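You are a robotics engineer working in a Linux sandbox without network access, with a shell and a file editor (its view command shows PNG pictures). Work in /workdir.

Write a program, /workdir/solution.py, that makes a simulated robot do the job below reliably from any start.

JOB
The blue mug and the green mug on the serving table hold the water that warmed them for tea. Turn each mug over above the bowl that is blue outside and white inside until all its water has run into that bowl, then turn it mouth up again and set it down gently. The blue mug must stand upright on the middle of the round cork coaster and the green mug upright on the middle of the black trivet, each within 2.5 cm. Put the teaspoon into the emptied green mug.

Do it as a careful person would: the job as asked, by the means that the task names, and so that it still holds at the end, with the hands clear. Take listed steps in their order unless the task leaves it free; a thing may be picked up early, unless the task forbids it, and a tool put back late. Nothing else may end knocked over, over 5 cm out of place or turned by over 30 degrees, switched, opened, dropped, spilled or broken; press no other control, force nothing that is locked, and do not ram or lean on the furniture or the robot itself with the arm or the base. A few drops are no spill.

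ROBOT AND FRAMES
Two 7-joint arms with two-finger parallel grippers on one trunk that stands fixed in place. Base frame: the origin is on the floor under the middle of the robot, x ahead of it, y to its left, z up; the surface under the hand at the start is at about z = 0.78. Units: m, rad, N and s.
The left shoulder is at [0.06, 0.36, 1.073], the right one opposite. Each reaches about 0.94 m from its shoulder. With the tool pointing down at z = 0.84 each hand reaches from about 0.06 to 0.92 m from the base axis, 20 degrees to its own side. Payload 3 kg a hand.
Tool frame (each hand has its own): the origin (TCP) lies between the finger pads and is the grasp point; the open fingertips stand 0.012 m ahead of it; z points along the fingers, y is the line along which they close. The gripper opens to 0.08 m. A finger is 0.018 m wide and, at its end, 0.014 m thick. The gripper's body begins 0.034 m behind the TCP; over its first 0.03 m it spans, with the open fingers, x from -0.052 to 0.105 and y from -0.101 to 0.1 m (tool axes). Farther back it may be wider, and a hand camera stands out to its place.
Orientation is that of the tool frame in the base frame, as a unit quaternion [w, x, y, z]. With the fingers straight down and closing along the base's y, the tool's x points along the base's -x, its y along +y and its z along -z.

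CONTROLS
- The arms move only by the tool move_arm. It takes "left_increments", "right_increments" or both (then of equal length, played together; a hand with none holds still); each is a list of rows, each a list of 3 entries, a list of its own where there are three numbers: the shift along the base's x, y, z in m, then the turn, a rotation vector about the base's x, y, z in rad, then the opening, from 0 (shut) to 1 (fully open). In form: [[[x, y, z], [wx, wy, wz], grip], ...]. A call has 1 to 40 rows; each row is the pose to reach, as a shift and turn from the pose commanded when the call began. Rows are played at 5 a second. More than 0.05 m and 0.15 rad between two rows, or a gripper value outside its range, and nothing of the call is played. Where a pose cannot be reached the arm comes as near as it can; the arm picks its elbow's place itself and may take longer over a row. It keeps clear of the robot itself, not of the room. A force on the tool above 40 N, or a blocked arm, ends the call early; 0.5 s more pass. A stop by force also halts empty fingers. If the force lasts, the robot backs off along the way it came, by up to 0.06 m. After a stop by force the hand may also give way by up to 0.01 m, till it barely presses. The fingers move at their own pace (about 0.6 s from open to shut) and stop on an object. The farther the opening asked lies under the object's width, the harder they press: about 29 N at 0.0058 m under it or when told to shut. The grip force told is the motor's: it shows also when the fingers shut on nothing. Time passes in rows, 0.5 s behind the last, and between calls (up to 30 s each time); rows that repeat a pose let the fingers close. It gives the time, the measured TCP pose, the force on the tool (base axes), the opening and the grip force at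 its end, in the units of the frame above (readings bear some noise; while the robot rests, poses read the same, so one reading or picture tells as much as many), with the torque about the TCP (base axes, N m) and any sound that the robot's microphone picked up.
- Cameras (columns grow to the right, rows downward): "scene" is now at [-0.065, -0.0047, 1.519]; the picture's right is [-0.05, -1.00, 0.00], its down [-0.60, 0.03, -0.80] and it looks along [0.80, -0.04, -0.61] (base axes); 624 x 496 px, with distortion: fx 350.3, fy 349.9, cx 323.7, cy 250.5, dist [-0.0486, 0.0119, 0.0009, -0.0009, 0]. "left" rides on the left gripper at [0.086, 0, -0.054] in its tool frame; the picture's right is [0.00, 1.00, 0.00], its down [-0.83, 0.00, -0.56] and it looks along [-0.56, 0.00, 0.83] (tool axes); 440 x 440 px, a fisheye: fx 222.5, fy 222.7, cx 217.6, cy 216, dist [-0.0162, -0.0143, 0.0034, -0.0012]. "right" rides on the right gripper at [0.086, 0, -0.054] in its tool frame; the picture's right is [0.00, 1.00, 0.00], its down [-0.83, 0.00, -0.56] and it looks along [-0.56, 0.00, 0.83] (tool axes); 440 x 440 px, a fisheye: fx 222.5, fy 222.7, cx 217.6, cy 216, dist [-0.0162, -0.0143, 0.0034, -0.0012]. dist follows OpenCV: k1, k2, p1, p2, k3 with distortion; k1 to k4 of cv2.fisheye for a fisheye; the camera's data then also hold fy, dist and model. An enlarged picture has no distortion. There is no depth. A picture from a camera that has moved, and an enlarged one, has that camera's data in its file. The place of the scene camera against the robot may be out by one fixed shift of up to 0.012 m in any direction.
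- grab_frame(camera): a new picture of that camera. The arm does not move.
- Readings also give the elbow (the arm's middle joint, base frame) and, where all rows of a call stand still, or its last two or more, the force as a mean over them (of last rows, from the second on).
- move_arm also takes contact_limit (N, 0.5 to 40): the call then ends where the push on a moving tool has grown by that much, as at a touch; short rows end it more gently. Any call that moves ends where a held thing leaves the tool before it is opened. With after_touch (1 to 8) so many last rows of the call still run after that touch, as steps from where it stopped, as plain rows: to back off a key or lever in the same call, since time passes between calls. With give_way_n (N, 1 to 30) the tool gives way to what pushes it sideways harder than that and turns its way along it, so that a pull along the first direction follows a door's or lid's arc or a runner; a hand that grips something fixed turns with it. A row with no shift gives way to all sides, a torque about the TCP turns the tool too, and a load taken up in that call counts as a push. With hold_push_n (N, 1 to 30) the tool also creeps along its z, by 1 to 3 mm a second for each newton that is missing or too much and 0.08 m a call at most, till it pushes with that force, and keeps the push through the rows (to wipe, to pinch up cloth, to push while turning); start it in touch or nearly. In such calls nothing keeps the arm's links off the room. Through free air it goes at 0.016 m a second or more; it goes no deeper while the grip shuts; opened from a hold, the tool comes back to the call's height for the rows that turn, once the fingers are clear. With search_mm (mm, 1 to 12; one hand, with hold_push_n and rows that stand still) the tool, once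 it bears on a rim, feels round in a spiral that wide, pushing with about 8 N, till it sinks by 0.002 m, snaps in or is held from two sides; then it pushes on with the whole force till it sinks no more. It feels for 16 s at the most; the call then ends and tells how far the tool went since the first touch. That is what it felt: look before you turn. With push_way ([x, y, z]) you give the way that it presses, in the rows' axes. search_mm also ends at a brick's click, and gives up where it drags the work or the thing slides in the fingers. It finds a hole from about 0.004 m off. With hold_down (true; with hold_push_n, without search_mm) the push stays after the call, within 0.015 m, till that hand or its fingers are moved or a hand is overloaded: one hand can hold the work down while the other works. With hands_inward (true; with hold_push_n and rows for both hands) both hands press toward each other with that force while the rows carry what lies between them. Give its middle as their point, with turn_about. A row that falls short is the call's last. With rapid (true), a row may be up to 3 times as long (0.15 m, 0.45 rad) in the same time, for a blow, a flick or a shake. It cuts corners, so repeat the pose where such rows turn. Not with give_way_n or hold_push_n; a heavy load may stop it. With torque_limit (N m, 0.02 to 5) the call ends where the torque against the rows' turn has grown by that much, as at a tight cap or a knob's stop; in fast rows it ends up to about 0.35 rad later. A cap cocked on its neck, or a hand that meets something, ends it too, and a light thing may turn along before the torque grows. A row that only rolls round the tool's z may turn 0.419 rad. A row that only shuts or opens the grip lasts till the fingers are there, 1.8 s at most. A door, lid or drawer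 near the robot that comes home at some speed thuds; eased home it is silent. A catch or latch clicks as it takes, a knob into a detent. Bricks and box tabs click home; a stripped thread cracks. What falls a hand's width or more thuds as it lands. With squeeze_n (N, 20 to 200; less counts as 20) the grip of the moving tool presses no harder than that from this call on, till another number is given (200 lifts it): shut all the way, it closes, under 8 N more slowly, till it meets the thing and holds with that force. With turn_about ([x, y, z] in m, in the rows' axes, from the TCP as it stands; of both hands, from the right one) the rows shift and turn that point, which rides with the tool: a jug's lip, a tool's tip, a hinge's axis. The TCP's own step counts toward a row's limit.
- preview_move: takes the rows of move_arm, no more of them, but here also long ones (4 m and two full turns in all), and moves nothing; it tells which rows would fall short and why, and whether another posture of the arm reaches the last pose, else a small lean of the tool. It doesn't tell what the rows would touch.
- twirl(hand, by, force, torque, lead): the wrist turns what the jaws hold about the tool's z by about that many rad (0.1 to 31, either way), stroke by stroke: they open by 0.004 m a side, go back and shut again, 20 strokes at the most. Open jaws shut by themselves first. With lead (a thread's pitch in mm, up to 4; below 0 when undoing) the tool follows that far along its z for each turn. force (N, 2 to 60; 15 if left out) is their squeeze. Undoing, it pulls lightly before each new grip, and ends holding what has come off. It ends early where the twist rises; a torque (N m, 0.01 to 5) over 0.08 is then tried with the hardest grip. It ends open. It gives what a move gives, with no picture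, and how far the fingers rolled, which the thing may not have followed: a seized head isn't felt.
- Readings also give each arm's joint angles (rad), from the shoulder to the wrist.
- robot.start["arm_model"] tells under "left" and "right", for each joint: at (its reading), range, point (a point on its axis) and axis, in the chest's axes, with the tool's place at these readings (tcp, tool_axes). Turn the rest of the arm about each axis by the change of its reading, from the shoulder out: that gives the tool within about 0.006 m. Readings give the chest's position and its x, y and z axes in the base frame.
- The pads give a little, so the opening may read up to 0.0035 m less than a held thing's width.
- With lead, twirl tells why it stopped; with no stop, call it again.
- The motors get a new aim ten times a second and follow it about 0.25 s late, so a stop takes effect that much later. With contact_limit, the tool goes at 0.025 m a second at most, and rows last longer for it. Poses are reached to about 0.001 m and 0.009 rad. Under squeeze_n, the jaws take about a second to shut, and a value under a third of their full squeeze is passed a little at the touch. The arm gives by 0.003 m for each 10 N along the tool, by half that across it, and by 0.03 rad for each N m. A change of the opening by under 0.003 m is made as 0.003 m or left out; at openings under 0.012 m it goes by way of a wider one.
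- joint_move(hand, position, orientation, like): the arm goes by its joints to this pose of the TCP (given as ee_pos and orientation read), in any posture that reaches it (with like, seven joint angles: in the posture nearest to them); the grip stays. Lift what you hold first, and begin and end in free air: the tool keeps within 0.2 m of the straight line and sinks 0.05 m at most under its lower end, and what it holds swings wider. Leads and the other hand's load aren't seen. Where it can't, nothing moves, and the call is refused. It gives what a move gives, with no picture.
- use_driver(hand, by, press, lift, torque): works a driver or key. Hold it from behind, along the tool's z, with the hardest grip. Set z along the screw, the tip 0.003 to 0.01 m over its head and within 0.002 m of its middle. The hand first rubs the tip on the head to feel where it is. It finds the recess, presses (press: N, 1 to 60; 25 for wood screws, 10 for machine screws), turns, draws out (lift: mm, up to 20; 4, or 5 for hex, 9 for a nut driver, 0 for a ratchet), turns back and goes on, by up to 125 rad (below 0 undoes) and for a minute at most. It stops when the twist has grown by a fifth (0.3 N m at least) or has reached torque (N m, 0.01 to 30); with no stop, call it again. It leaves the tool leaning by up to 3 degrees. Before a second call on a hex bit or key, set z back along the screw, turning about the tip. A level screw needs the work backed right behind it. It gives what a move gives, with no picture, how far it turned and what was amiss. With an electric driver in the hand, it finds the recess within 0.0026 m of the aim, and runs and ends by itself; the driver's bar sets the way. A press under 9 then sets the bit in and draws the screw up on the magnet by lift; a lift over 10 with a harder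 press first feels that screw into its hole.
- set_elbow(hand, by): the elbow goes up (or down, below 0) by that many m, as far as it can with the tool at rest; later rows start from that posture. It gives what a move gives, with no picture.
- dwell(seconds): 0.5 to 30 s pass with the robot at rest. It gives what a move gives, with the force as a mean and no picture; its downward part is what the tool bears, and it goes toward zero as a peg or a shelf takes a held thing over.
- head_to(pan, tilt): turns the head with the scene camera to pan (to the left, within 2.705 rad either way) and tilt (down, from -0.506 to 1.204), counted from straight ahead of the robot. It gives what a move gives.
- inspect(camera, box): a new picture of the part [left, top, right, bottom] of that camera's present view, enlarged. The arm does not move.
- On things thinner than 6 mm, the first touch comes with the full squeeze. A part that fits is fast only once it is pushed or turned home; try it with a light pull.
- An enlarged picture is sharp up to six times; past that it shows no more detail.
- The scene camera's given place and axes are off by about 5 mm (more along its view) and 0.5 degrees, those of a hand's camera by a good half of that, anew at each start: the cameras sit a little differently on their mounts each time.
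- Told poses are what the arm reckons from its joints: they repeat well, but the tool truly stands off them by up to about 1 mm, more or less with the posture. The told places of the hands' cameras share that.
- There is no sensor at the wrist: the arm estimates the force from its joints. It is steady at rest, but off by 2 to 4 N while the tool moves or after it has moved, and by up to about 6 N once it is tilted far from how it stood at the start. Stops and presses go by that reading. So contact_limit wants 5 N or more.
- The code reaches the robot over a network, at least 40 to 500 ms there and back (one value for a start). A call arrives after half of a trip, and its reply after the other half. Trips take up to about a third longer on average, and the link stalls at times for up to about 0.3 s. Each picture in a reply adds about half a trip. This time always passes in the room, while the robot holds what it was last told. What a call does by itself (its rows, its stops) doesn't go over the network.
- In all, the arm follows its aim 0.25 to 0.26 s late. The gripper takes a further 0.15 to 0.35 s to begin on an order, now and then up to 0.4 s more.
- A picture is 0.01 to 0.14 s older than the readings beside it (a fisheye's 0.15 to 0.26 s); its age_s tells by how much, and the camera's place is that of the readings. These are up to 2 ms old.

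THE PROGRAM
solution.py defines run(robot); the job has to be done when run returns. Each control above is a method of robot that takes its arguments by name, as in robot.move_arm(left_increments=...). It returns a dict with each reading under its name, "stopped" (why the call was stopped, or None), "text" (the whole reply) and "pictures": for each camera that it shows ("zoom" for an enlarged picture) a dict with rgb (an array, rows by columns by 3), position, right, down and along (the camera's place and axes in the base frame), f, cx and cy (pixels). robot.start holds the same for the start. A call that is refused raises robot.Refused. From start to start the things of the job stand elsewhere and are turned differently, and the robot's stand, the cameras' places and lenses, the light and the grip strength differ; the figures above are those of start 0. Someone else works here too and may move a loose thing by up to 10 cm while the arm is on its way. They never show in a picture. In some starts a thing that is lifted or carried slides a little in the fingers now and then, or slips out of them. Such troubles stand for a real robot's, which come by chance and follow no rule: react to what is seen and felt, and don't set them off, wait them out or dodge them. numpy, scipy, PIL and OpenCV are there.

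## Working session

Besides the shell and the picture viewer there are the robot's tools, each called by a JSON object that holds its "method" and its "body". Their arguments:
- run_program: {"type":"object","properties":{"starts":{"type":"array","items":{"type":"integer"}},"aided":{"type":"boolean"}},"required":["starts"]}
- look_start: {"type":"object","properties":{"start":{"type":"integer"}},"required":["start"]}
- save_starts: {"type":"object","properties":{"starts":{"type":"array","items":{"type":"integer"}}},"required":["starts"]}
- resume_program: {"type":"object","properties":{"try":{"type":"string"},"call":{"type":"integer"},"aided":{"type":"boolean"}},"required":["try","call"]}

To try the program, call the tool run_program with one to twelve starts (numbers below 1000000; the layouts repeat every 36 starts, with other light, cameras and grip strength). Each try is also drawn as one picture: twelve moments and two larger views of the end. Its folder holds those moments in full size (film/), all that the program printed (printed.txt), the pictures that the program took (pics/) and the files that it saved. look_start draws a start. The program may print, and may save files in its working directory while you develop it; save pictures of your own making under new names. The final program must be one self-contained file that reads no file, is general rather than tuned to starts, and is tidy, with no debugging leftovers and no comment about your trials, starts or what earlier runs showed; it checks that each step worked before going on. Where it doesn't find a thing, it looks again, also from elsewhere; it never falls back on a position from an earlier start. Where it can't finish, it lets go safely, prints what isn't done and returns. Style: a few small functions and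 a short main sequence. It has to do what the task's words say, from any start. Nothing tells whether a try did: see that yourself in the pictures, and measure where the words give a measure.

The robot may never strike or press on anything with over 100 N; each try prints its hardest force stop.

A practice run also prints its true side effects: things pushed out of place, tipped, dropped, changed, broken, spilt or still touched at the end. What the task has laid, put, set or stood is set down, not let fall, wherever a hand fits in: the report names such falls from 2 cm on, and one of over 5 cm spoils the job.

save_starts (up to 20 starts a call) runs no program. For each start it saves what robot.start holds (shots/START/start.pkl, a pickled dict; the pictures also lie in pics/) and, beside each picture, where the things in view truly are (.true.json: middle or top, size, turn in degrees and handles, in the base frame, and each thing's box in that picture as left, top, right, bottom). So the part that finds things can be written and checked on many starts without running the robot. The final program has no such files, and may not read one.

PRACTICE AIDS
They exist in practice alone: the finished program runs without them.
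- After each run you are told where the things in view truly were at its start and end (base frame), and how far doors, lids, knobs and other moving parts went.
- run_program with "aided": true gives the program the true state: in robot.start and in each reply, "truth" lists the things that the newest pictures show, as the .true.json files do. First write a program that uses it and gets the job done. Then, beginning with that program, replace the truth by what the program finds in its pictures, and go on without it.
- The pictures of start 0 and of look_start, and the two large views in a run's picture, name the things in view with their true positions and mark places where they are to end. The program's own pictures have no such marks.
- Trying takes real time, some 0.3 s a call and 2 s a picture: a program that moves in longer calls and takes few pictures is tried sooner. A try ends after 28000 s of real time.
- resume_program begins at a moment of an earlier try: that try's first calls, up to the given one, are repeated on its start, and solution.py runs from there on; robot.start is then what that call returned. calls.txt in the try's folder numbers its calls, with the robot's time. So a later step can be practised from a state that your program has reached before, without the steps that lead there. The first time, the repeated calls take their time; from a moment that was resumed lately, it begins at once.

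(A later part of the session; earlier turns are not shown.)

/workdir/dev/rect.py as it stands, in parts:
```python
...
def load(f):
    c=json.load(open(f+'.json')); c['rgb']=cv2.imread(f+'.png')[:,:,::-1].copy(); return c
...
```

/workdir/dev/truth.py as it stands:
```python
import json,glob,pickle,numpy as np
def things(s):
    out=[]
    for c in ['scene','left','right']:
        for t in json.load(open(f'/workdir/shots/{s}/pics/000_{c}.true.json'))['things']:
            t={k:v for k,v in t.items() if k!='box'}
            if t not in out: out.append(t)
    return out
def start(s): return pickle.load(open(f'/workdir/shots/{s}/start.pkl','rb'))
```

```bash
cd /workdir; cat dev/p2_vision.py; cat dev/t1.py
```

```text
# ---------------------------------------------------------------- seeing

def ramp(values, low, high):
    return np.clip((values - low) / (high - low), 0, 1)


class View:
    """A picture, as maps of shades that are measured against the table's wood."""

    def __init__(self, picture):
        self.camera = picture
        self.eye = np.array(picture["position"])
        logs = np.log(cv2.GaussianBlur(picture["rgb"].astype(np.float32), (0, 0), 0.6) + 6)
        colour = np.dstack([logs[..., 2] - logs[..., 0], logs[..., 1] - logs[..., 0], logs.mean(2)])
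        self.maps = {"colour": colour}
        table = self.sample("colour", vector(*spread(3000, (0.58, 0.95), (-0.55, 0.4)), TABLE))
        wood = table[(table[:, 0] < -0.4) & (table[:, 1] < -0.1)]
        if len(wood) < 20:
            raise Trouble("the table is not in view")
        colour -= np.median(wood, 0)
        cold, leafy, light = np.moveaxis(colour, 2, 0)
        blue, green = ramp(cold, 0.8, 1.1), ramp(leafy - 0.45 * cold, 0.1, 0.35)
        white = ramp(cold, 0.15, 0.45) * (1 - blue) * (1 - green) * ramp(light, -0.9, -0.5)
        coloured = blue + green > 0.3
        self.maps.update(blue=blue, green=green, white=white,
                         cork=np.where(coloured | (cold > 0.3), np.nan, light / 0.3),
                         iron=np.where(coloured | (cold > 0.3) & (light > 0), np.nan, -light / 0.5))

    def pixels(self, points):
        cam = self.camera
        x, y, z = ((points - self.eye) @ np.array(cam[axis]) for axis in ("right", "down", "along"))
        k = cam.get("dist", np.zeros(5))
        if cam.get("model") == "fisheye":
            off = np.hypot(x, y) + 1e-9
            t = np.arctan2(off, z)
            gain = np.where(t < 1.1, t * (1 + k[0] * t**2 + k[1] * t**4 + k[2] * t**6 + k[3] * t**8), 9) / off
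            x, y = x * gain, y * gain
        else:
            x, y = x / np.maximum(z, 1e-3), y / np.maximum(z, 1e-3)
            r = x * x + y * y
            gain = 1 + k[0] * r + k[1] * r**2 + k[4] * r**3
            x, y = (x * gain + 2 * k[2] * x * y + k[3] * (r + 2 * x * x),
                    y * gain + 2 * k[3] * x * y + k[2] * (r + 2 * y * y))
        return np.stack([cam["cx"] + cam["f"] * x, cam["cy"] + cam.get("fy", cam["f"]) * y], -1)

    def sample(self, shade, points):
        """The shade where these points appear; NaN where they are out of sight."""
        image = self.maps[shade]
        at = self.pixels(points).astype(np.float32).reshape(-1, points.shape[-2], 2)
        values = cv2.remap(image, at, None, cv2.INTER_LINEAR, borderValue=(np.nan,) * 3)
        return values.reshape(points.shape[:-1] + image.shape[2:])

    def hide(self, points):
        """Blank the part of the picture that a body with these corners covers."""
        mask = np.zeros(self.maps["white"].shape, np.uint8)
        cv2.fillConvexPoly(mask, cv2.convexHull(self.pixels(points).astype(np.int32)), 1)
        for image in self.maps.values():
            image[mask > 0] = np.nan


def level_grid(middle, reach, step, z):
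    """A grid of points on a level, reaching that far in x and y from the middle."""
    x, y = (np.arange(-r, r, step) + m for m, r in zip(middle, np.broadcast_to(reach, 2)))
    return vector(x[:, None], y, z)


def spot_round(view, thing, middle, reach, step=0.002):
    """The score and place of the best match for a round thing's top edge within reach."""
    pad = round((thing.radius + 0.012) / step)
    grid = level_grid(middle, np.add(reach, pad * step), step, TABLE + thing.height)
    rows, columns = np.subtract(grid.shape[:2], 2 * pad)

    def around(image, radius):
        offsets = np.round(circle(radius, count=32)[:, :2] / step).astype(int) + pad
        return np.array([image[i:i + rows, j:j + columns] for i, j in offsets])

    shade = view.sample(thing.shade, grid)
    contrast = around(shade, thing.radius - 0.005) - around(shade, thing.radius + 0.005)
    score = np.nan_to_num(np.clip(contrast, -1, 1)).mean(0)
    if thing.wall:
        wall = np.nan_to_num(around(view.sample(thing.wall, grid), thing.radius + 0.005)).mean(0)
        score *= ramp(wall, 0, 0.12)
    i, j = np.unravel_index(score.argmax(), score.shape)
    return score[i, j], grid[i + pad, j + pad]


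def fit_edge(view, thing, top, freedoms=2):
    """Fit the pose of a thing's top edge: x and y, or with five freedoms also height and lean.

    Gives that pose and the share of the circle along which the edge shows.
    """
    spokes = circle(1, count=72)

    def moved(change):
        change = np.r_[change, np.zeros(6 - freedoms)]
        return top @ frame(change[:3], change[3:] * 20)

    def misses(change, rays):
        pose = moved(change)
        hits = view.eye + rays * ((place(pose) - view.eye) @ pose[:3, 2] / (rays @ pose[:3, 2]))[:, None]
        return norm(hits - place(pose), axis=1) - thing.radius

    for window in (0.01, 0.005, 0.004):
        points = carry(top, spokes[:, None] * (thing.radius + np.linspace(-window, window, 41))[:, None])
        profile = view.sample(thing.shade, points)
        drop = np.nan_to_num(profile[:, :-12] - profile[:, 12:])
        found = drop.max(1) > 0.3
        if found.sum() < 12:
            return top, 0.0
        weight = np.maximum(drop - 0.7 * drop.max(1, keepdims=True), 0)[found, :, None]
        rays = (weight * points[found, 6:-6]).sum(1) / weight.sum(1) - view.eye
        fit = least_squares(misses, np.zeros(freedoms), args=(rays,), loss="cauchy", f_scale=0.0007, x_scale=0.001)
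        top = moved(fit.x)
    return top, np.sum(np.abs(fit.fun) < 0.002) / len(spokes)


def find_round(view, thing, middle, reach):
    """The score and the pose on the table of a round thing."""
    score, at = spot_round(view, thing, middle, reach)
    top, share = fit_edge(view, thing, frame(at))
    return min(score, share), raised(top, -thing.height)


def find_handle(view, thing, mug):
    """The mug's pose with its heading, from where the handle stands out of its outline."""
    headings = np.radians(np.arange(-180, 180, 1.5))
    poses = upright(place(mug), headings)
    left, middle, right = (view.sample(thing.wall, carry(poses, HANDLE + (0, y, 0))) for y in (-0.011, 0, 0.011))
    score = np.nan_to_num(middle - np.maximum(left, right)).clip(0).mean(1)
    if score.max() < 0.15:
        raise Trouble("the mug's handle does not show")
    ways = np.exp(1j * headings)
    weight = np.maximum(score - score.max() / 2, 0) * (np.abs(ways - ways[score.argmax()]) < 0.4)
    return upright(place(mug), np.angle(weight @ ways))


def find_held_mug(view, thing, tool, held):
    """The mug's pose in the tool frame, from its rim; it may have swung between the fingers."""
    fits = [fit_edge(view, thing, tool @ frame(turn=(0, swing, 0)) @ held @ frame((0, 0, MUG_HEIGHT)), 5)
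            for swing in (0, -0.12, 0.12, -0.24, 0.24, -0.36, 0.36)]
    top, share = max(fits, key=lambda fit: round(fit[1], 1))
    if share < 0.5:
        raise Trouble("the mug does not show in the hand")
    grip = (inv(top) @ tool)[:2, 3]
    return inv(tool) @ top @ upright((0, 0, -MUG_HEIGHT), np.arctan2(-grip[1], -grip[0]))


def find_spoon(view, middle, reach, step, headings):
    """The score and pose of the best match for a spoon's outline with bare wood around it."""
    grid = level_grid(middle, np.add(reach, 0.09), step, TABLE + 0.006)
    colour = view.sample("colour", grid)
    seen = np.isfinite(colour[..., 0])
    levels = np.clip(np.nan_to_num(colour) * 80 + 128, 0, 255).astype(np.uint8)
    change = (levels.astype(np.float32) - cv2.medianBlur(levels, 2 * round(0.03 / step) + 1)) / 80
    odd = ramp(np.hypot(change[..., 0] / 0.3, change[..., 2] / 0.8), 0.25, 0.8) * seen
    foreign = np.where(seen, np.maximum(odd, ramp(np.abs(colour[..., 0]), 0.2, 0.4)), 0.5)
    window = level_grid((step / 2,) * 2, round(0.085 / step) * step + step / 2 - 1e-6, step, 0)

    def mean_over(image, part):
        return cv2.filter2D(image.astype(np.float32), -1, (part / part.sum()).astype(np.float32))

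    best = (-1, None)
    for way in headings:
        x, y, _ = np.moveaxis(carry(upright((0, 0, 0), -way), window), -1, 0)
        scoop = np.hypot((x - 0.047) / 0.023, y / 0.0145)
        stem = np.maximum(np.abs(x + 0.023) - 0.044, np.abs(y))
        body = np.minimum(mean_over(odd, 1.0 * (scoop < 1)), mean_over(odd, ramp(stem, 0.004, 0.002)))
        score = body - mean_over(foreign, 1.0 * ((scoop > 1.25) & (stem > 0.007) & ((scoop < 1.7) | (stem < 0.014))))
        i, j = np.unravel_index(score.argmax(), score.shape)
        if score[i, j] > best[0]:
            best = (score[i, j], upright((*grid[i, j, :2], TABLE), way))
    return best


import time,pickle
exec(open('p1_geo.py').read()+open('p2_vision.py').read())
from truth import things,start
np.set_printoptions(precision=3,suppress=True,linewidth=200)
out={}
for s in range(36):
    v=View(start(s)['pictures']['scene']); T=things(s); t0=time.time()
    mugs=sorted([np.array(t['centre'])+[.018,0,0] for t in T if t['name']=='mug'],key=lambda c:-c[1])
    tr={'blue mug':mugs[0],'green mug':mugs[1]}
    for t in T:
        if 'centre' in t: tr[t['name'].replace('slop ','')]=np.array(t['centre'])
    line=f'{s:2d}'; out[s]={}
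    for n,th in ROUND.items():
        sc,P=find_round(v,th,(0.78,-0.04),(0.28,0.66)); e=np.linalg.norm(place(P)[:2]-tr[n][:2])*1e3 if n in tr else np.nan
        line+=f' | {n[:5]} {sc:.2f} {e:3.0f}'; out[s][n]=tr[n][:2] if n in tr else place(P)[:2]
    sc,P=find_spoon(v,(0.76,0),(0.22,0.35),0.002,np.radians(np.arange(0,360,6))); sp=[t for t in T if t['name']=='teaspoon'][0]
    out[s]['spoon']=(sp['centre'][:2],sp['yaw'])
    print(line,f"| spoon {sc:.2f} {np.linalg.norm(place(P)[:2]-sp['centre'][:2])*1e3:3.0f} {(np.degrees(heading(P))-sp['yaw']+180)%360-180:4.0f}  {time.time()-t0:.1f}s")
pickle.dump(out,open('layouts.pkl','wb'))
```

```bash
cd /workdir; cat dev/kin.py dev/lib0.py; cat dev/truth.py dev/rect.py dev/mp.py; nproc; free -g
```

```text
import numpy as np
from scipy.spatial.transform import Rotation as Rot
def rot(v): return Rot.from_rotvec(v).as_matrix()
def rv(R): return Rot.from_matrix(R).as_rotvec()
def rod(a,t):
    K=np.array([[0,-a[2],a[1]],[a[2],0,-a[0]],[-a[1],a[0],0]]); return np.eye(3)+np.sin(t)*K+(1-np.cos(t))*K@K
class Kin:
    def __init__(s,st,side):
        m=st['arm_model'][side]; c=np.array(st['chest position']); A=np.array(st['chest axes']).T
        s.q0=np.array(m['at']); s.lo,s.hi=np.array(m['range']).T
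        s.P=np.array(m['point'])@A.T+c; s.A=np.array(m['axis'])@A.T; s.A/=np.linalg.norm(s.A,axis=1)[:,None]
        s.p=A@np.array(m['tcp'])+c; s.R=A@np.array(m['tool_axes']).T
    def fk(s,q):
        R=np.eye(3); t=np.zeros(3); P=[];A=[]
        for i in range(7):
            P.append(R@s.P[i]+t); A.append(R@s.A[i])
            Q=rod(s.A[i],q[i]-s.q0[i]); t=t+R@(s.P[i]-Q@s.P[i]); R=R@Q
        return R@s.p+t,R@s.R,np.array(P),np.array(A)
    def ik(s,p,R,q,it=60,null=0.0):
        q=np.array(q,float); mid=(s.lo+s.hi)/2
        for k in range(it):
            pp,RR,P,A=s.fk(q); e=np.r_[p-pp,rv(R@RR.T)*0.3]
            if np.linalg.norm(e)<2e-4: return q,True
            J=np.r_[np.cross(A,pp-P).T,A.T*0.3]
            w=np.ones(7)
            for _ in range(3):
                Jw=J*w; dq=w*(Jw.T@np.linalg.solve(Jw@Jw.T+1e-4*np.eye(6),e))
                bad=((q+dq<s.lo+.03)&(dq<0))|((q+dq>s.hi-.03)&(dq>0))
                if not (bad&(w>0)).any(): break
                w[bad]=0
            dq*=min(1,0.3/max(1e-9,np.abs(dq).max())); q=np.clip(q+dq,s.lo+.03,s.hi-.03)
        return q,False
def toolR(yaw,pitch,roll=0):
    z=np.array([np.cos(pitch)*np.cos(yaw),np.cos(pitch)*np.sin(yaw),-np.sin(pitch)])
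    x=np.array([np.sin(pitch)*np.cos(yaw),np.sin(pitch)*np.sin(yaw),np.cos(pitch)])
    return np.c_[x,np.cross(z,x),z]@rot([0,0,roll])
np.set_printoptions(precision=3,suppress=True,linewidth=200)
def quat(R):
    x,y,z,w=Rot.from_matrix(R).as_quat(); return [w,x,y,z]
class Arm:
    def __init__(s,robot,side):
        s.robot,s.side=robot,side; s.r=robot.start; s.grip=s.r[side+'_opening']/0.08
        s.K=Kin(robot.start,side) if 'arm_model' in robot.start else None
    def get(s,k): return np.array(s.r[s.side+'_'+k])
    @property
    def p(s): return s.get('ee_pos')
    @property
    def R(s): return Rot.from_quat(np.roll(s.get('orientation'),-1)).as_matrix()
    def show(s,tag):
        print(tag,'t',s.r['clock'],'p',s.p,'q',s.get('joint angles'),'el',s.get('elbow'),'F',s.get('wrist_force'),'T',s.get('torque'),'op',s.get('opening'),s.get('gripper_force'),'STOP '+str(s.r['stopped']) if s.r['stopped'] else '')
    def rows(s,poses): return [[list(p-s.p),list(rv(R@s.R.T)),s.grip] for p,R in poses]
    def dense(s,way,dp,dr):
        way=[(s.p,s.R)]+[(np.array(p,float),R) for p,R in way]
        L=np.r_[0,np.cumsum([max(np.linalg.norm(b[0]-a[0])/dp,np.linalg.norm(rv(b[1]@a[1].T))/dr,1e-6) for a,b in zip(way,way[1:])])]
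        n=int(np.ceil(L[-1]))+2
        v=np.minimum(1,np.minimum(np.arange(1,n+1),np.arange(n,0,-1))/3); u=np.cumsum(v)/v.sum()*L[-1]
        out=[]
        for t in u:
            i=min(np.searchsorted(L,t,'right')-1,len(L)-2); f=(t-L[i])/(L[i+1]-L[i]); a,b=way[i],way[i+1]
            out.append((a[0]+f*(b[0]-a[0]),rot(f*rv(b[1]@a[1].T))@a[1]))
        return out
    def move(s,way,dp=0.03,dr=0.1,**kw):
        poses=s.dense(way,dp,dr)
        for k in range(0,len(poses),40):
            s.r=s.robot.move_arm(**{s.side+'_increments':s.rows(poses[k:k+40])},**kw)
            if s.r['stopped']: return False
        return True
    def fingers(s,g,**kw):
        s.grip=g; s.r=s.robot.move_arm(**{s.side+'_increments':[[[0,0,0],[0,0,0],g]]*3},**kw)
    def jump(s,p,R,like):
        s.r=s.robot.joint_move(hand=s.side,position=list(p),orientation=quat(R),like=list(like))
def project(c,P):
    d=np.asarray(P,float)-c['position']; x,y,z=d@c['right'],d@c['down'],d@c['along']
    if c.get('model')=='fisheye':
        r=np.hypot(x,y); t=np.arctan2(r,z); k=c['dist']; g=t*(1+k[0]*t**2+k[1]*t**4+k[2]*t**6+k[3]*t**8)/np.maximum(r,1e-9); x,y=x*g,y*g
    else:
        x,y=x/z,y/z
        if 'dist' in c:
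            k=c['dist']; r=x*x+y*y; g=1+k[0]*r+k[1]*r*r+k[4]*r**3
            x,y=x*g+2*k[2]*x*y+k[3]*(r+2*x*x),y*g+k[2]*(r+2*y*y)+2*k[3]*x*y
    return np.stack([c['cx']+c['f']*x,c['cy']+c.get('fy',c['f'])*y],-1)
def peek(robot,P,rad,cam=None):
    cam=cam or robot.start['pictures']['scene']
    u,v=project(cam,P); h=rad*cam['f']/np.linalg.norm(np.array(P)-cam['position'])
    H,W=cam['rgb'].shape[:2]
    return robot.inspect(camera='scene',box=[int(max(0,u-h*1.25)),int(max(0,v-h)),int(min(W,u+h*1.25)),int(min(H,v+h))])
import json,glob,pickle,numpy as np
def things(s):
    out=[]
    for c in ['scene','left','right']:
        for t in json.load(open(f'/workdir/shots/{s}/pics/000_{c}.true.json'))['things']:
            t={k:v for k,v in t.items() if k!='box'}
            if t not in out: out.append(t)
    return out
def start(s): return pickle.load(open(f'/workdir/shots/{s}/start.pkl','rb'))
import json,cv2,numpy as np
def load(f):
    c=json.load(open(f+'.json')); c['rgb']=cv2.imread(f+'.png')[:,:,::-1].copy(); return c
def proj(c,P):
    d=np.asarray(P,float)-np.array(c['position']); x,y,z=d@np.array(c['right']),d@np.array(c['down']),d@np.array(c['along'])
    return np.stack([c['cx']+c['f']*x/z,c['cy']+c.get('fy',c['f'])*y/z],-1)
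if __name__=='__main__':
    c=load('../runs/003_start0/pics/004_zoom'); print({k:v for k,v in c.items() if k!='rgb'})
    res=0.0002
    X,Z=np.meshgrid(np.arange(0.841-0.1,0.841+0.05,res),np.arange(0.9,0.77,-res))
    uv=proj(c,np.stack([X,X*0+0.312,Z],-1)).astype(np.float32)
    im=cv2.remap(c['rgb'],uv[...,0],uv[...,1],cv2.INTER_CUBIC)
    for k in range(0,im.shape[1],50): cv2.line(im,(k,0),(k,im.shape[0]),(255,255,0),1); cv2.putText(im,str(int(k/5-100)),(k+2,12),0,.4,(255,255,255))
    for k in range(0,im.shape[0],50): cv2.line(im,(0,k),(im.shape[1],k),(255,255,0),1); cv2.putText(im,str(int(120-k/5)),(2,k-2),0,.4,(255,255,255))
    cv2.imwrite('v.png',im[:,:,::-1])
import sys,cv2,numpy as np
# usage: mp.py out cols size files...
out,cols,size=sys.argv[1],int(sys.argv[2]),int(sys.argv[3])
ims=[]
for f in sys.argv[4:]:
    im=cv2.imread(f); s=size/max(im.shape[:2]); im=cv2.resize(im,None,fx=s,fy=s,interpolation=cv2.INTER_AREA if s<1 else cv2.INTER_CUBIC)
    cv2.putText(im,f.split('/')[-1][:-4],(4,14),0,0.45,(0,255,255),1); ims.append(im)
h=max(i.shape[0] for i in ims); w=max(i.shape[1] for i in ims); rows=(len(ims)+cols-1)//cols
M=np.zeros((rows*h,cols*w,3),np.uint8)
for k,i in enumerate(ims): M[k//cols*h:k//cols*h+i.shape[0],k%cols*w:k%cols*w+i.shape[1]]=i
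cv2.imwrite(out,M)
2
               total        used        free      shared  buff/cache   available
Mem:               3           0           3           0           0           3
Swap:              0           0           0
```

View /workdir/start0/pics/000_scene.png

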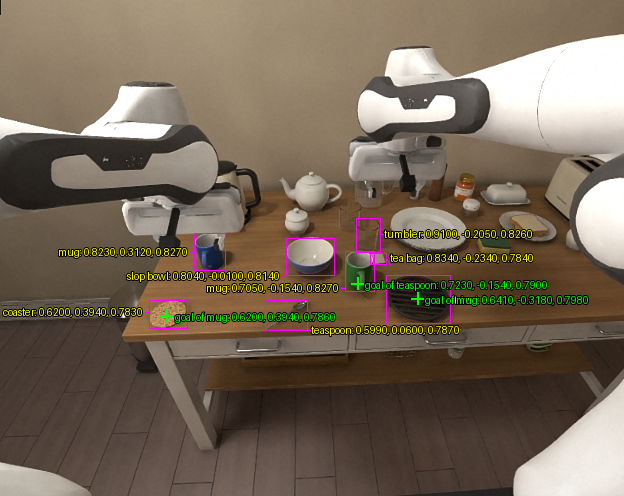

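```bash
cd /workdir; cat dev/e1.py; cat dev/k4.py; cat dev/k5.py; python3 - <<'E'
import pickle,numpy as np
np.set_printoptions(precision=3,suppress=True,linewidth=200)
L=pickle.load(open('dev/layouts.pkl','rb'))
for s in L: print(s,*[np.round(L[s][k],2) for k in ['blue mug','green mug','bowl','coaster','trivet']],np.round(L[s]['spoon'][0],2),int(L[s]['spoon'][1]))
st=pickle.load(open('shots/0/start.pkl','rb'))
print(st['arm_model'])
E
```

```text
def run(robot):
    T=robot.start['truth']
    mug=[t for t in T if t['name']=='mug'][0]; bowl=np.array([t for t in T if t['name']=='slop bowl'][0]['centre'])
    foot=np.array(mug['centre'])+[0.018,0,0]; foot[2]=0.78
    L=Arm(robot,'left'); Rr=Arm(robot,'right')
    Rr.move([(np.array([0.45,-0.5,1.15]),Rr.R)])
    a=np.radians(35); R=toolR(0,a); g=foot+[-0.066,0,0.069]
    L.fingers(0.6)
    L.jump(g-R[:,2]*0.1+[0,0,0.06],R,[-1.0,0.8,1.0,2.0,-2.6,0.6,-1.2]); L.show('jump')
    robot.grab_frame(camera='left'); robot.grab_frame(camera='scene')
    L.move([(g-R[:,2]*0.06,R)]); L.show('pre')
    robot.grab_frame(camera='left')
    L.move([(g,R)],dp=0.015); L.show('at')
    robot.grab_frame(camera='left')
    L.fingers(0); L.show('shut')
    robot.grab_frame(camera='left'); peek(robot,g,0.15)
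    L.move([(g+[0,0,0.1],R)],dp=0.015); L.show('lift')
    L.r=robot.dwell(seconds=1); L.show('dwell'); print(L.r['text'])
    r=robot.grab_frame(camera='left'); print([t for t in r['truth'] if t['name']=='mug']); peek(robot,L.p,0.15)
    # pour inward: rotate about the handle direction, pitching the tool to level
    yaw=np.radians(-25)
    Mt=R.T; ft=R.T@(foot-g)
    def pose(phi):
        pitch=a*(1-min(1,phi/np.radians(150)))
        Rt=toolR(yaw,pitch,phi); M=Rt@Mt; ax=M[:,2]
        d=np.array([0,0,-1.])+ax*ax[2]; d=d/np.linalg.norm(d) if phi>0.01 else Rt[:,1]
        lip=ft+Mt[:,2]*0.095+Rt.T@d*0.039
        side=rot([0,0,yaw])@[0,1,0]
        h=0.848+0.03+0.095*max(0,ax[2])
        return np.array([bowl[0],bowl[1],h])+side*0.02-Rt@lip,Rt,np.degrees(np.arccos(ax[2]))
    L.move([pose(0)[:2]],dp=0.02); L.show('over'); robot.grab_frame(camera='scene')
    prev=0
    for d in [40,60,75,90,105,120,135,150,170]:
        L.move([pose(np.radians(x))[:2] for x in np.linspace(prev,d,6)[1:]],dp=0.02,dr=0.06); prev=d
        L.show(f'roll {d} tilt {pose(np.radians(d))[2]:.0f}'); print('   err',L.p-pose(np.radians(d))[0],rv(L.R@pose(np.radians(d))[1].T))
        r=robot.grab_frame(camera='left'); print('   ',[(t['centre'],t['tilt']) for t in r['truth'] if t['name']=='mug']); peek(robot,bowl+[0,0.03,0.08],0.15)
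    L.move([pose(np.radians(x))[:2] for x in np.linspace(prev,0,18)[1:]],dp=0.02,dr=0.1); L.show('back')
    r=robot.grab_frame(camera='left'); print('   ',[t for t in r['truth'] if t['name']=='mug'])
    c=np.array([t for t in T if t['name']=='coaster'][0]['top'])
    R2=toolR(0,a); p=c-R2@ft
    L.move([(p+[0,0,0.1],R2),(p+[0,0,0.015],R2)]); L.show('above');robot.grab_frame(camera='left')
    L.move([(p-[0,0,0.01],R2)],dp=0.003,contact_limit=6); L.show('down'); print(p)
    L.fingers(0.6); L.move([(L.p-R2[:,2]*0.08,R2)]); L.show('off'); robot.grab_frame(camera='left')
from kin import *; from truth import *
import sys,time
np.set_printoptions(precision=2,suppress=True,linewidth=200)
st=start(0); KK={1:Kin(st,'left'),-1:Kin(st,'right')}
def follow(K,q,way):
    qs=[q]
    for p1,R1 in way:
        p0,R0=K.fk(q)[:2]; w=rv(R1@R0.T); n=int(max(np.linalg.norm(p1-p0)/0.03,np.linalg.norm(w)/0.15))+1
        for f in np.arange(1,n+1)/n:
            q,ok=K.ik(p0+f*(p1-p0),rot(f*w)@R0,q,it=12)
            if not ok or np.abs(q-qs[-1]).max()>0.7: return None
            qs.append(q)
    return np.array(qs)
def marg(K,qs): return np.minimum(qs-K.lo,K.hi-qs).min(0)
def pour(bowl,a,head,sense,T=150,p0=None):
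    R=toolR(0,a); Mt=R.T; rim=R.T@np.array([0.066,0,0.026]); way=[]
    for u in np.linspace(0,1,13):
        Rt=toolR(head,a+(np.radians(180-T)-2*a)*u**3,sense*u*np.radians(175)); ax=Rt@Mt[:,2]
        d=np.array([0,0,-1.])+ax*ax[2] if u>0 else Rt[:,1]*sense; d/=np.linalg.norm(d)
        way.append((np.r_[bowl[:2],0.885+0.095*max(0,ax[2])+0.04*max(0,-ax[2])]-d*0.039-Rt@rim,Rt))
    return way
if __name__=='__main__':
  a=np.radians(float(sys.argv[1]))
  for s in range(36):
    T=things(s); mugs=sorted([t['centre'] for t in T if t['name']=='mug'],key=lambda c:-c[1]); bowl=[t['centre'] for t in T if t['name']=='slop bowl'][0]
    line=f'{s:2d} '
    for sg,m in zip((1,-1),mugs):
        K=KK[sg]; g=np.array([m[0]+0.018-0.066,m[1],0.849]); R=toolR(0,a)
        q=np.array([-1.761,0.394,1.143,2.082,-2.056,-0.304,-1.752])
        q,ok=K.ik(g+[-0.04,0,0.12],R,[-0.8,0.9,0.9,1.8,-2.0,0.4,-1.7])
        qs=follow(K,q,[(g-0.05*R[:,2],R),(g,R),(g+[0,0,0.11],R)]) if ok else None
        if qs is None: line+=' GRASP FAIL'.ljust(60); continue
        line+=f' g{marg(K,qs).min():.2f} '
        az=np.arctan2(bowl[1]-0.36*sg,bowl[0]-0.06)
        for sense in (-sg,sg):
            for dh in (-30,-15,0,15,30,45):
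                w=follow(K,qs[-1],pour(bowl,a,az+sg*np.radians(dh),sense))
                line+='  --' if w is None else f' {marg(K,w).min()*100:3.0f}'
            line+=' |'
    print(line)
from k4 import *
rng=np.random.default_rng(0)
K=KK[1]
def pour2(bowl,a,h0,h1,sense,T,pw,fe):
    R=toolR(0,a); Mt=R.T; rim=R.T@np.array([0.066,0,0.026]); way=[]
    ps=np.radians(np.arange(50,-50,-1)); pe=ps[np.argmax(np.sin(a)*np.sin(ps)+np.cos(a)*np.cos(ps)*np.cos(fe)<np.cos(np.radians(T)))]
    for u in np.linspace(0,1,11):
        Rt=toolR(h0+(h1-h0)*u,a+(pe-a)*u**pw,sense*u*fe); ax=Rt@Mt[:,2]
        d=np.array([0,0,-1.])+ax*ax[2] if u>0 else Rt[:,1]*sense; d/=np.linalg.norm(d)
        way.append((np.r_[bowl[:2],0.885+0.095*max(0,ax[2])+0.04*max(0,-ax[2])]-d*0.039-Rt@rim,Rt))
    return way
a=np.radians(float(sys.argv[1])); T=float(sys.argv[2])
for bowl in ([0.7,0.2],[0.83,0.1],[0.9,-0.1],[0.87,-0.17],[0.955,-0.09]):
    az=np.arctan2(bowl[1]-0.36,bowl[0]-0.06); res=[]
    for t in range(700):
        h0,h1=rng.uniform(-.9,1.0,2); h1=h0+h1*0.6; sense=rng.choice([-1,1]); pw=rng.choice([1,2,3]); fe=rng.uniform(2.7,3.14)
        way=pour2(bowl,a,az+h0,az+h1,sense,T,pw,fe)
        q,ok=K.ik(*way[0],[rng.uniform(-1,.8),1,rng.uniform(-.5,1.3),1.5,rng.uniform(-2.8,2.8),.3,rng.uniform(-3.6,2)],it=25)
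        if not ok: continue
        w=follow(K,q,way)
        if w is not None: res.append((marg(K,w).min(),marg(K,w).argmin()+1,sense,np.degrees(h0).round(),np.degrees(h1).round(),pw,round(fe,1),w[0],w[-1]))
    res.sort(key=lambda r:-r[0]); print(bowl,len(res))
    for r in res[:6]: print('   %.2f j%d s%d h %d %d pw%d fe%.1f'%r[:7],r[7],r[8])
0 [0.84 0.31] [ 0.72 -0.15] [ 0.8  -0.01] [0.62 0.39] [ 0.64 -0.32] [0.6  0.06] -52
1 [0.76 0.27] [ 0.62 -0.19] [0.86 0.03] [0.66 0.14] [ 0.65 -0.54] [ 0.66 -0.1 ] -170
2 [0.81 0.18] [ 0.68 -0.28] [ 0.9  -0.12] [0.66 0.2 ] [ 0.67 -0.53] [ 0.65 -0.15] -100
3 [0.88 0.39] [ 0.64 -0.28] [0.84 0.08] [0.6  0.32] [ 0.65 -0.47] [0.59 0.  ] 54
4 [0.93 0.15] [ 0.73 -0.18] [ 0.92 -0.07] [0.8  0.29] [ 0.7  -0.54] [ 0.75 -0.09] -4
5 [0.97 0.4 ] [ 0.65 -0.13] [0.69 0.2 ] [0.72 0.39] [ 0.65 -0.4 ] [0.71 0.04] 0
6 [0.97 0.47] [ 0.79 -0.12] [0.86 0.09] [0.71 0.4 ] [ 0.68 -0.35] [0.66 0.02] -126
7 [0.83 0.34] [ 0.72 -0.11] [ 0.87 -0.06] [0.61 0.24] [ 0.65 -0.33] [0.64 0.03] 87
8 [0.89 0.32] [ 0.68 -0.09] [0.84 0.08] [0.63 0.33] [ 0.64 -0.3 ] [0.59 0.05] 95
9 [0.96 0.35] [ 0.76 -0.16] [0.86 0.14] [0.67 0.41] [ 0.7  -0.43] [ 0.64 -0.06] 85
10 [0.7  0.39] [ 0.65 -0.1 ] [0.85 0.18] [0.63 0.26] [ 0.67 -0.35] [0.6  0.14] 38
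11 [0.94 0.13] [ 0.7  -0.18] [0.75 0.2 ] [0.73 0.41] [ 0.63 -0.41] [0.76 0.04] 4
12 [0.77 0.37] [ 0.66 -0.16] [0.88 0.09] [0.64 0.24] [ 0.69 -0.45] [0.73 0.04] 86
13 [0.88 0.39] [ 0.75 -0.15] [0.95 0.07] [0.78 0.26] [ 0.74 -0.31] [0.7  0.01] 100
14 [0.8 0.3] [ 0.66 -0.2 ] [0.88 0.12] [0.71 0.46] [ 0.62 -0.37] [ 0.71 -0.08] 62
15 [0.83 0.26] [ 0.71 -0.18] [0.91 0.1 ] [0.67 0.45] [ 0.71 -0.52] [0.69 0.06] -95
16 [0.97 0.33] [ 0.74 -0.17] [0.88 0.09] [0.78 0.4 ] [ 0.75 -0.39] [0.7  0.13] 87
17 [0.95 0.27] [ 0.8  -0.19] [ 0.85 -0.  ] [0.67 0.17] [ 0.68 -0.47] [0.63 0.02] 81
18 [0.87 0.22] [ 0.75 -0.13] [0.82 0.08] [0.66 0.35] [ 0.63 -0.33] [0.65 0.02] -145
19 [0.8  0.32] [ 0.75 -0.21] [0.86 0.17] [0.67 0.2 ] [ 0.73 -0.39] [0.64 0.04] -52
20 [0.86 0.46] [ 0.75 -0.09] [0.88 0.05] [0.72 0.32] [ 0.71 -0.27] [ 0.67 -0.01] -176
21 [0.88 0.32] [ 0.75 -0.14] [0.92 0.08] [0.68 0.36] [ 0.69 -0.36] [0.78 0.13] 98
22 [0.9  0.41] [ 0.67 -0.2 ] [ 0.88 -0.04] [0.85 0.19] [ 0.69 -0.46] [0.66 0.06] 102
23 [0.89 0.4 ] [ 0.76 -0.22] [0.92 0.07] [0.65 0.29] [ 0.69 -0.41] [ 0.73 -0.12] 173
24 [0.97 0.34] [ 0.79 -0.16] [0.92 0.11] [0.74 0.42] [ 0.68 -0.35] [ 0.88 -0.04] -154
25 [0.86 0.48] [ 0.78 -0.04] [0.88 0.16] [0.66 0.32] [ 0.7  -0.26] [0.67 0.12] -62
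26 [0.9 0.3] [0.8  0.05] [0.96 0.09] [0.7  0.28] [ 0.78 -0.27] [0.68 0.04] 96
27 [0.82 0.45] [ 0.69 -0.24] [0.82 0.22] [0.65 0.25] [ 0.72 -0.43] [ 0.67 -0.01] -90
28 [0.87 0.22] [ 0.67 -0.15] [0.86 0.03] [0.66 0.28] [ 0.68 -0.36] [ 0.65 -0.02] 94
29 [0.98 0.42] [ 0.78 -0.11] [0.87 0.17] [0.7  0.47] [ 0.7  -0.44] [0.64 0.09] 126
30 [0.85 0.35] [ 0.8  -0.22] [0.85 0.01] [0.8  0.19] [ 0.73 -0.49] [ 0.67 -0.06] -90
31 [0.94 0.46] [ 0.76 -0.13] [0.85 0.08] [0.85 0.32] [ 0.72 -0.36] [ 0.64 -0.01] 49
32 [0.89 0.49] [0.71 0.02] [ 0.92 -0.01] [0.66 0.41] [ 0.72 -0.18] [0.65 0.17] -139
33 [0.8  0.47] [ 0.75 -0.09] [0.84 0.08] [0.89 0.33] [ 0.72 -0.39] [0.69 0.13] -76
34 [0.89 0.5 ] [ 0.69 -0.1 ] [0.89 0.14] [0.67 0.26] [ 0.71 -0.3 ] [0.67 0.12] 100
35 [0.86 0.36] [ 0.62 -0.2 ] [0.83 0.14] [0.69 0.4 ] [ 0.66 -0.49] [ 0.68 -0.04] -98
{'left': {'at': [0.19007, -0.36233, 0.14207, 2.30279, 0.05323, 1.1973, 0.30351], 'range': [[-2.86234, 2.86234], [-1.72788, 1.72788], [-2.86234, 2.86234], [0.10472, 3.03687], [-2.86234, 2.86234], [-0.57596, 3.12414], [-3.64774, 2.07694]], 'point': [[0.06, 0.36, 0.0], [0.06, 0.36, 0.0], [-0.05, 0.3812, 0.2955], [0.0228, 0.3553, 0.3244], [0.3914, 0.2352, 0.2614], [0.3914, 0.2352, 0.2614], [0.4755, 0.2089, 0.1545]], 'axis': [[0.0, 0.0, -1.0], [0.1889, 0.982, 0.0], [0.3481, -0.067, -0.9351], [0.3171, 0.9471, 0.0502], [-0.8889, 0.2783, 0.3639], [0.299, 0.9542, 0.0006], [-0.0011, -0.0003, 1.0]], 'slides': [False, False, False, False, False, False, False], 'tcp': [0.4756, 0.2089, 0.0545], 'tool_axes': [[-1.0, 0.0001, -0.0011], [0.0001, 1.0, 0.0003], [0.0011, 0.0003, -1.0]]}, 'right': {'at': [0.19775, 0.06894, 0.08308, 1.78041, -0.00559, 1.29259, 0.28309], 'range': [[-2.86234, 2.86234], [-1.72788, 1.72788], [-2.86234, 2.86234], [0.10472, 3.03687], [-2.86234, 2.86234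], [-0.57596, 3.12414], [-3.64774, 2.07694]], 'point': [[0.06, -0.36, 0.0], [0.06, -0.36, 0.0], [0.0813, -0.3557, 0.3153], [0.1604, -0.3329, 0.3096], [0.5369, -0.2242, 0.2834], [0.5369, -0.2242, 0.2834], [0.6214, -0.1997, 0.1765]], 'axis': [[0.0, 0.0, 1.0], [-0.1964, 0.9805, 0.0], [0.0675, 0.0135, 0.9976], [-0.2769, 0.9609, 0.0057], [0.9235, 0.2678, -0.2747], [-0.2784, 0.9605, 0.0003], [0.0, 0.0003, -1.0]], 'slides': [False, False, False, False, False, False, False], 'tcp': [0.6214, -0.1997, 0.0765], 'tool_axes': [[-1.0, 0.001, 0.0], [0.001, 1.0, 0.0003], [0.0, 0.0003, -1.0]]}}
```

```bash
cd /workdir; ls runs/004_start0/pics | head -100 | tr '\n' ' '; python3 dev/mp.py dev/v.png 4 330 $(ls runs/004_start0/pics/*_left.png | head -20); cd dev; python3 - <<'E'
from truth import *
import collections
names=collections.Counter()
for s in range(36):
    for t in things(s): names[t['name']]+=1
print(names)
for s in range(36):
    T=things(s); b=[t for t in T if t['name']=='slop bowl'][0]['centre']
    print(s,np.round(b[:2],2),[(t['name'],np.round(t['centre'][:2],2).tolist(),round(t['centre'][2]+t['size'][2]/2,2)) for t in T if 'centre' in t and t['name'] not in('mug','slop bowl') and t['centre'][2]+t['size'][2]/2>0.83])
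E
```

```text
000_left.json 000_left.png 000_right.json 000_right.png 000_scene.json 000_scene.png 005_left.json 005_left.png 006_scene.json 006_scene.png 008_left.json 008_left.png 010_left.json 010_left.png 013_left.json 013_left.png 014_zoom.json 014_zoom.png 018_left.json 018_left.png 019_zoom.json 019_zoom.png 021_scene.json 021_scene.png 023_left.json 023_left.png 024_zoom.json 024_zoom.png 027_left.json 027_left.png 028_zoom.json 028_zoom.png 030_left.json 030_left.png 031_zoom.json 031_zoom.png 034_left.json 034_left.png 035_zoom.json 035_zoom.png 037_left.json 037_left.png 038_zoom.json 038_zoom.png 040_left.json 040_left.png 041_zoom.json 041_zoom.png 044_left.json 044_left.png 045_zoom.json 045_zoom.png 047_left.json 047_left.png 048_zoom.json 048_zoom.png 050_left.json 050_left.png 051_zoom.json 051_zoom.png Counter({'mug': 72, 'coaster': 58, 'trivet': 55, 'slop bowl': 36, 'teaspoon': 36, 'tea bag': 12, 'tumbler': 1})Traceback (most recent call last):
  File "<stdin>", line 9, in <module>
KeyError: 'size'
```

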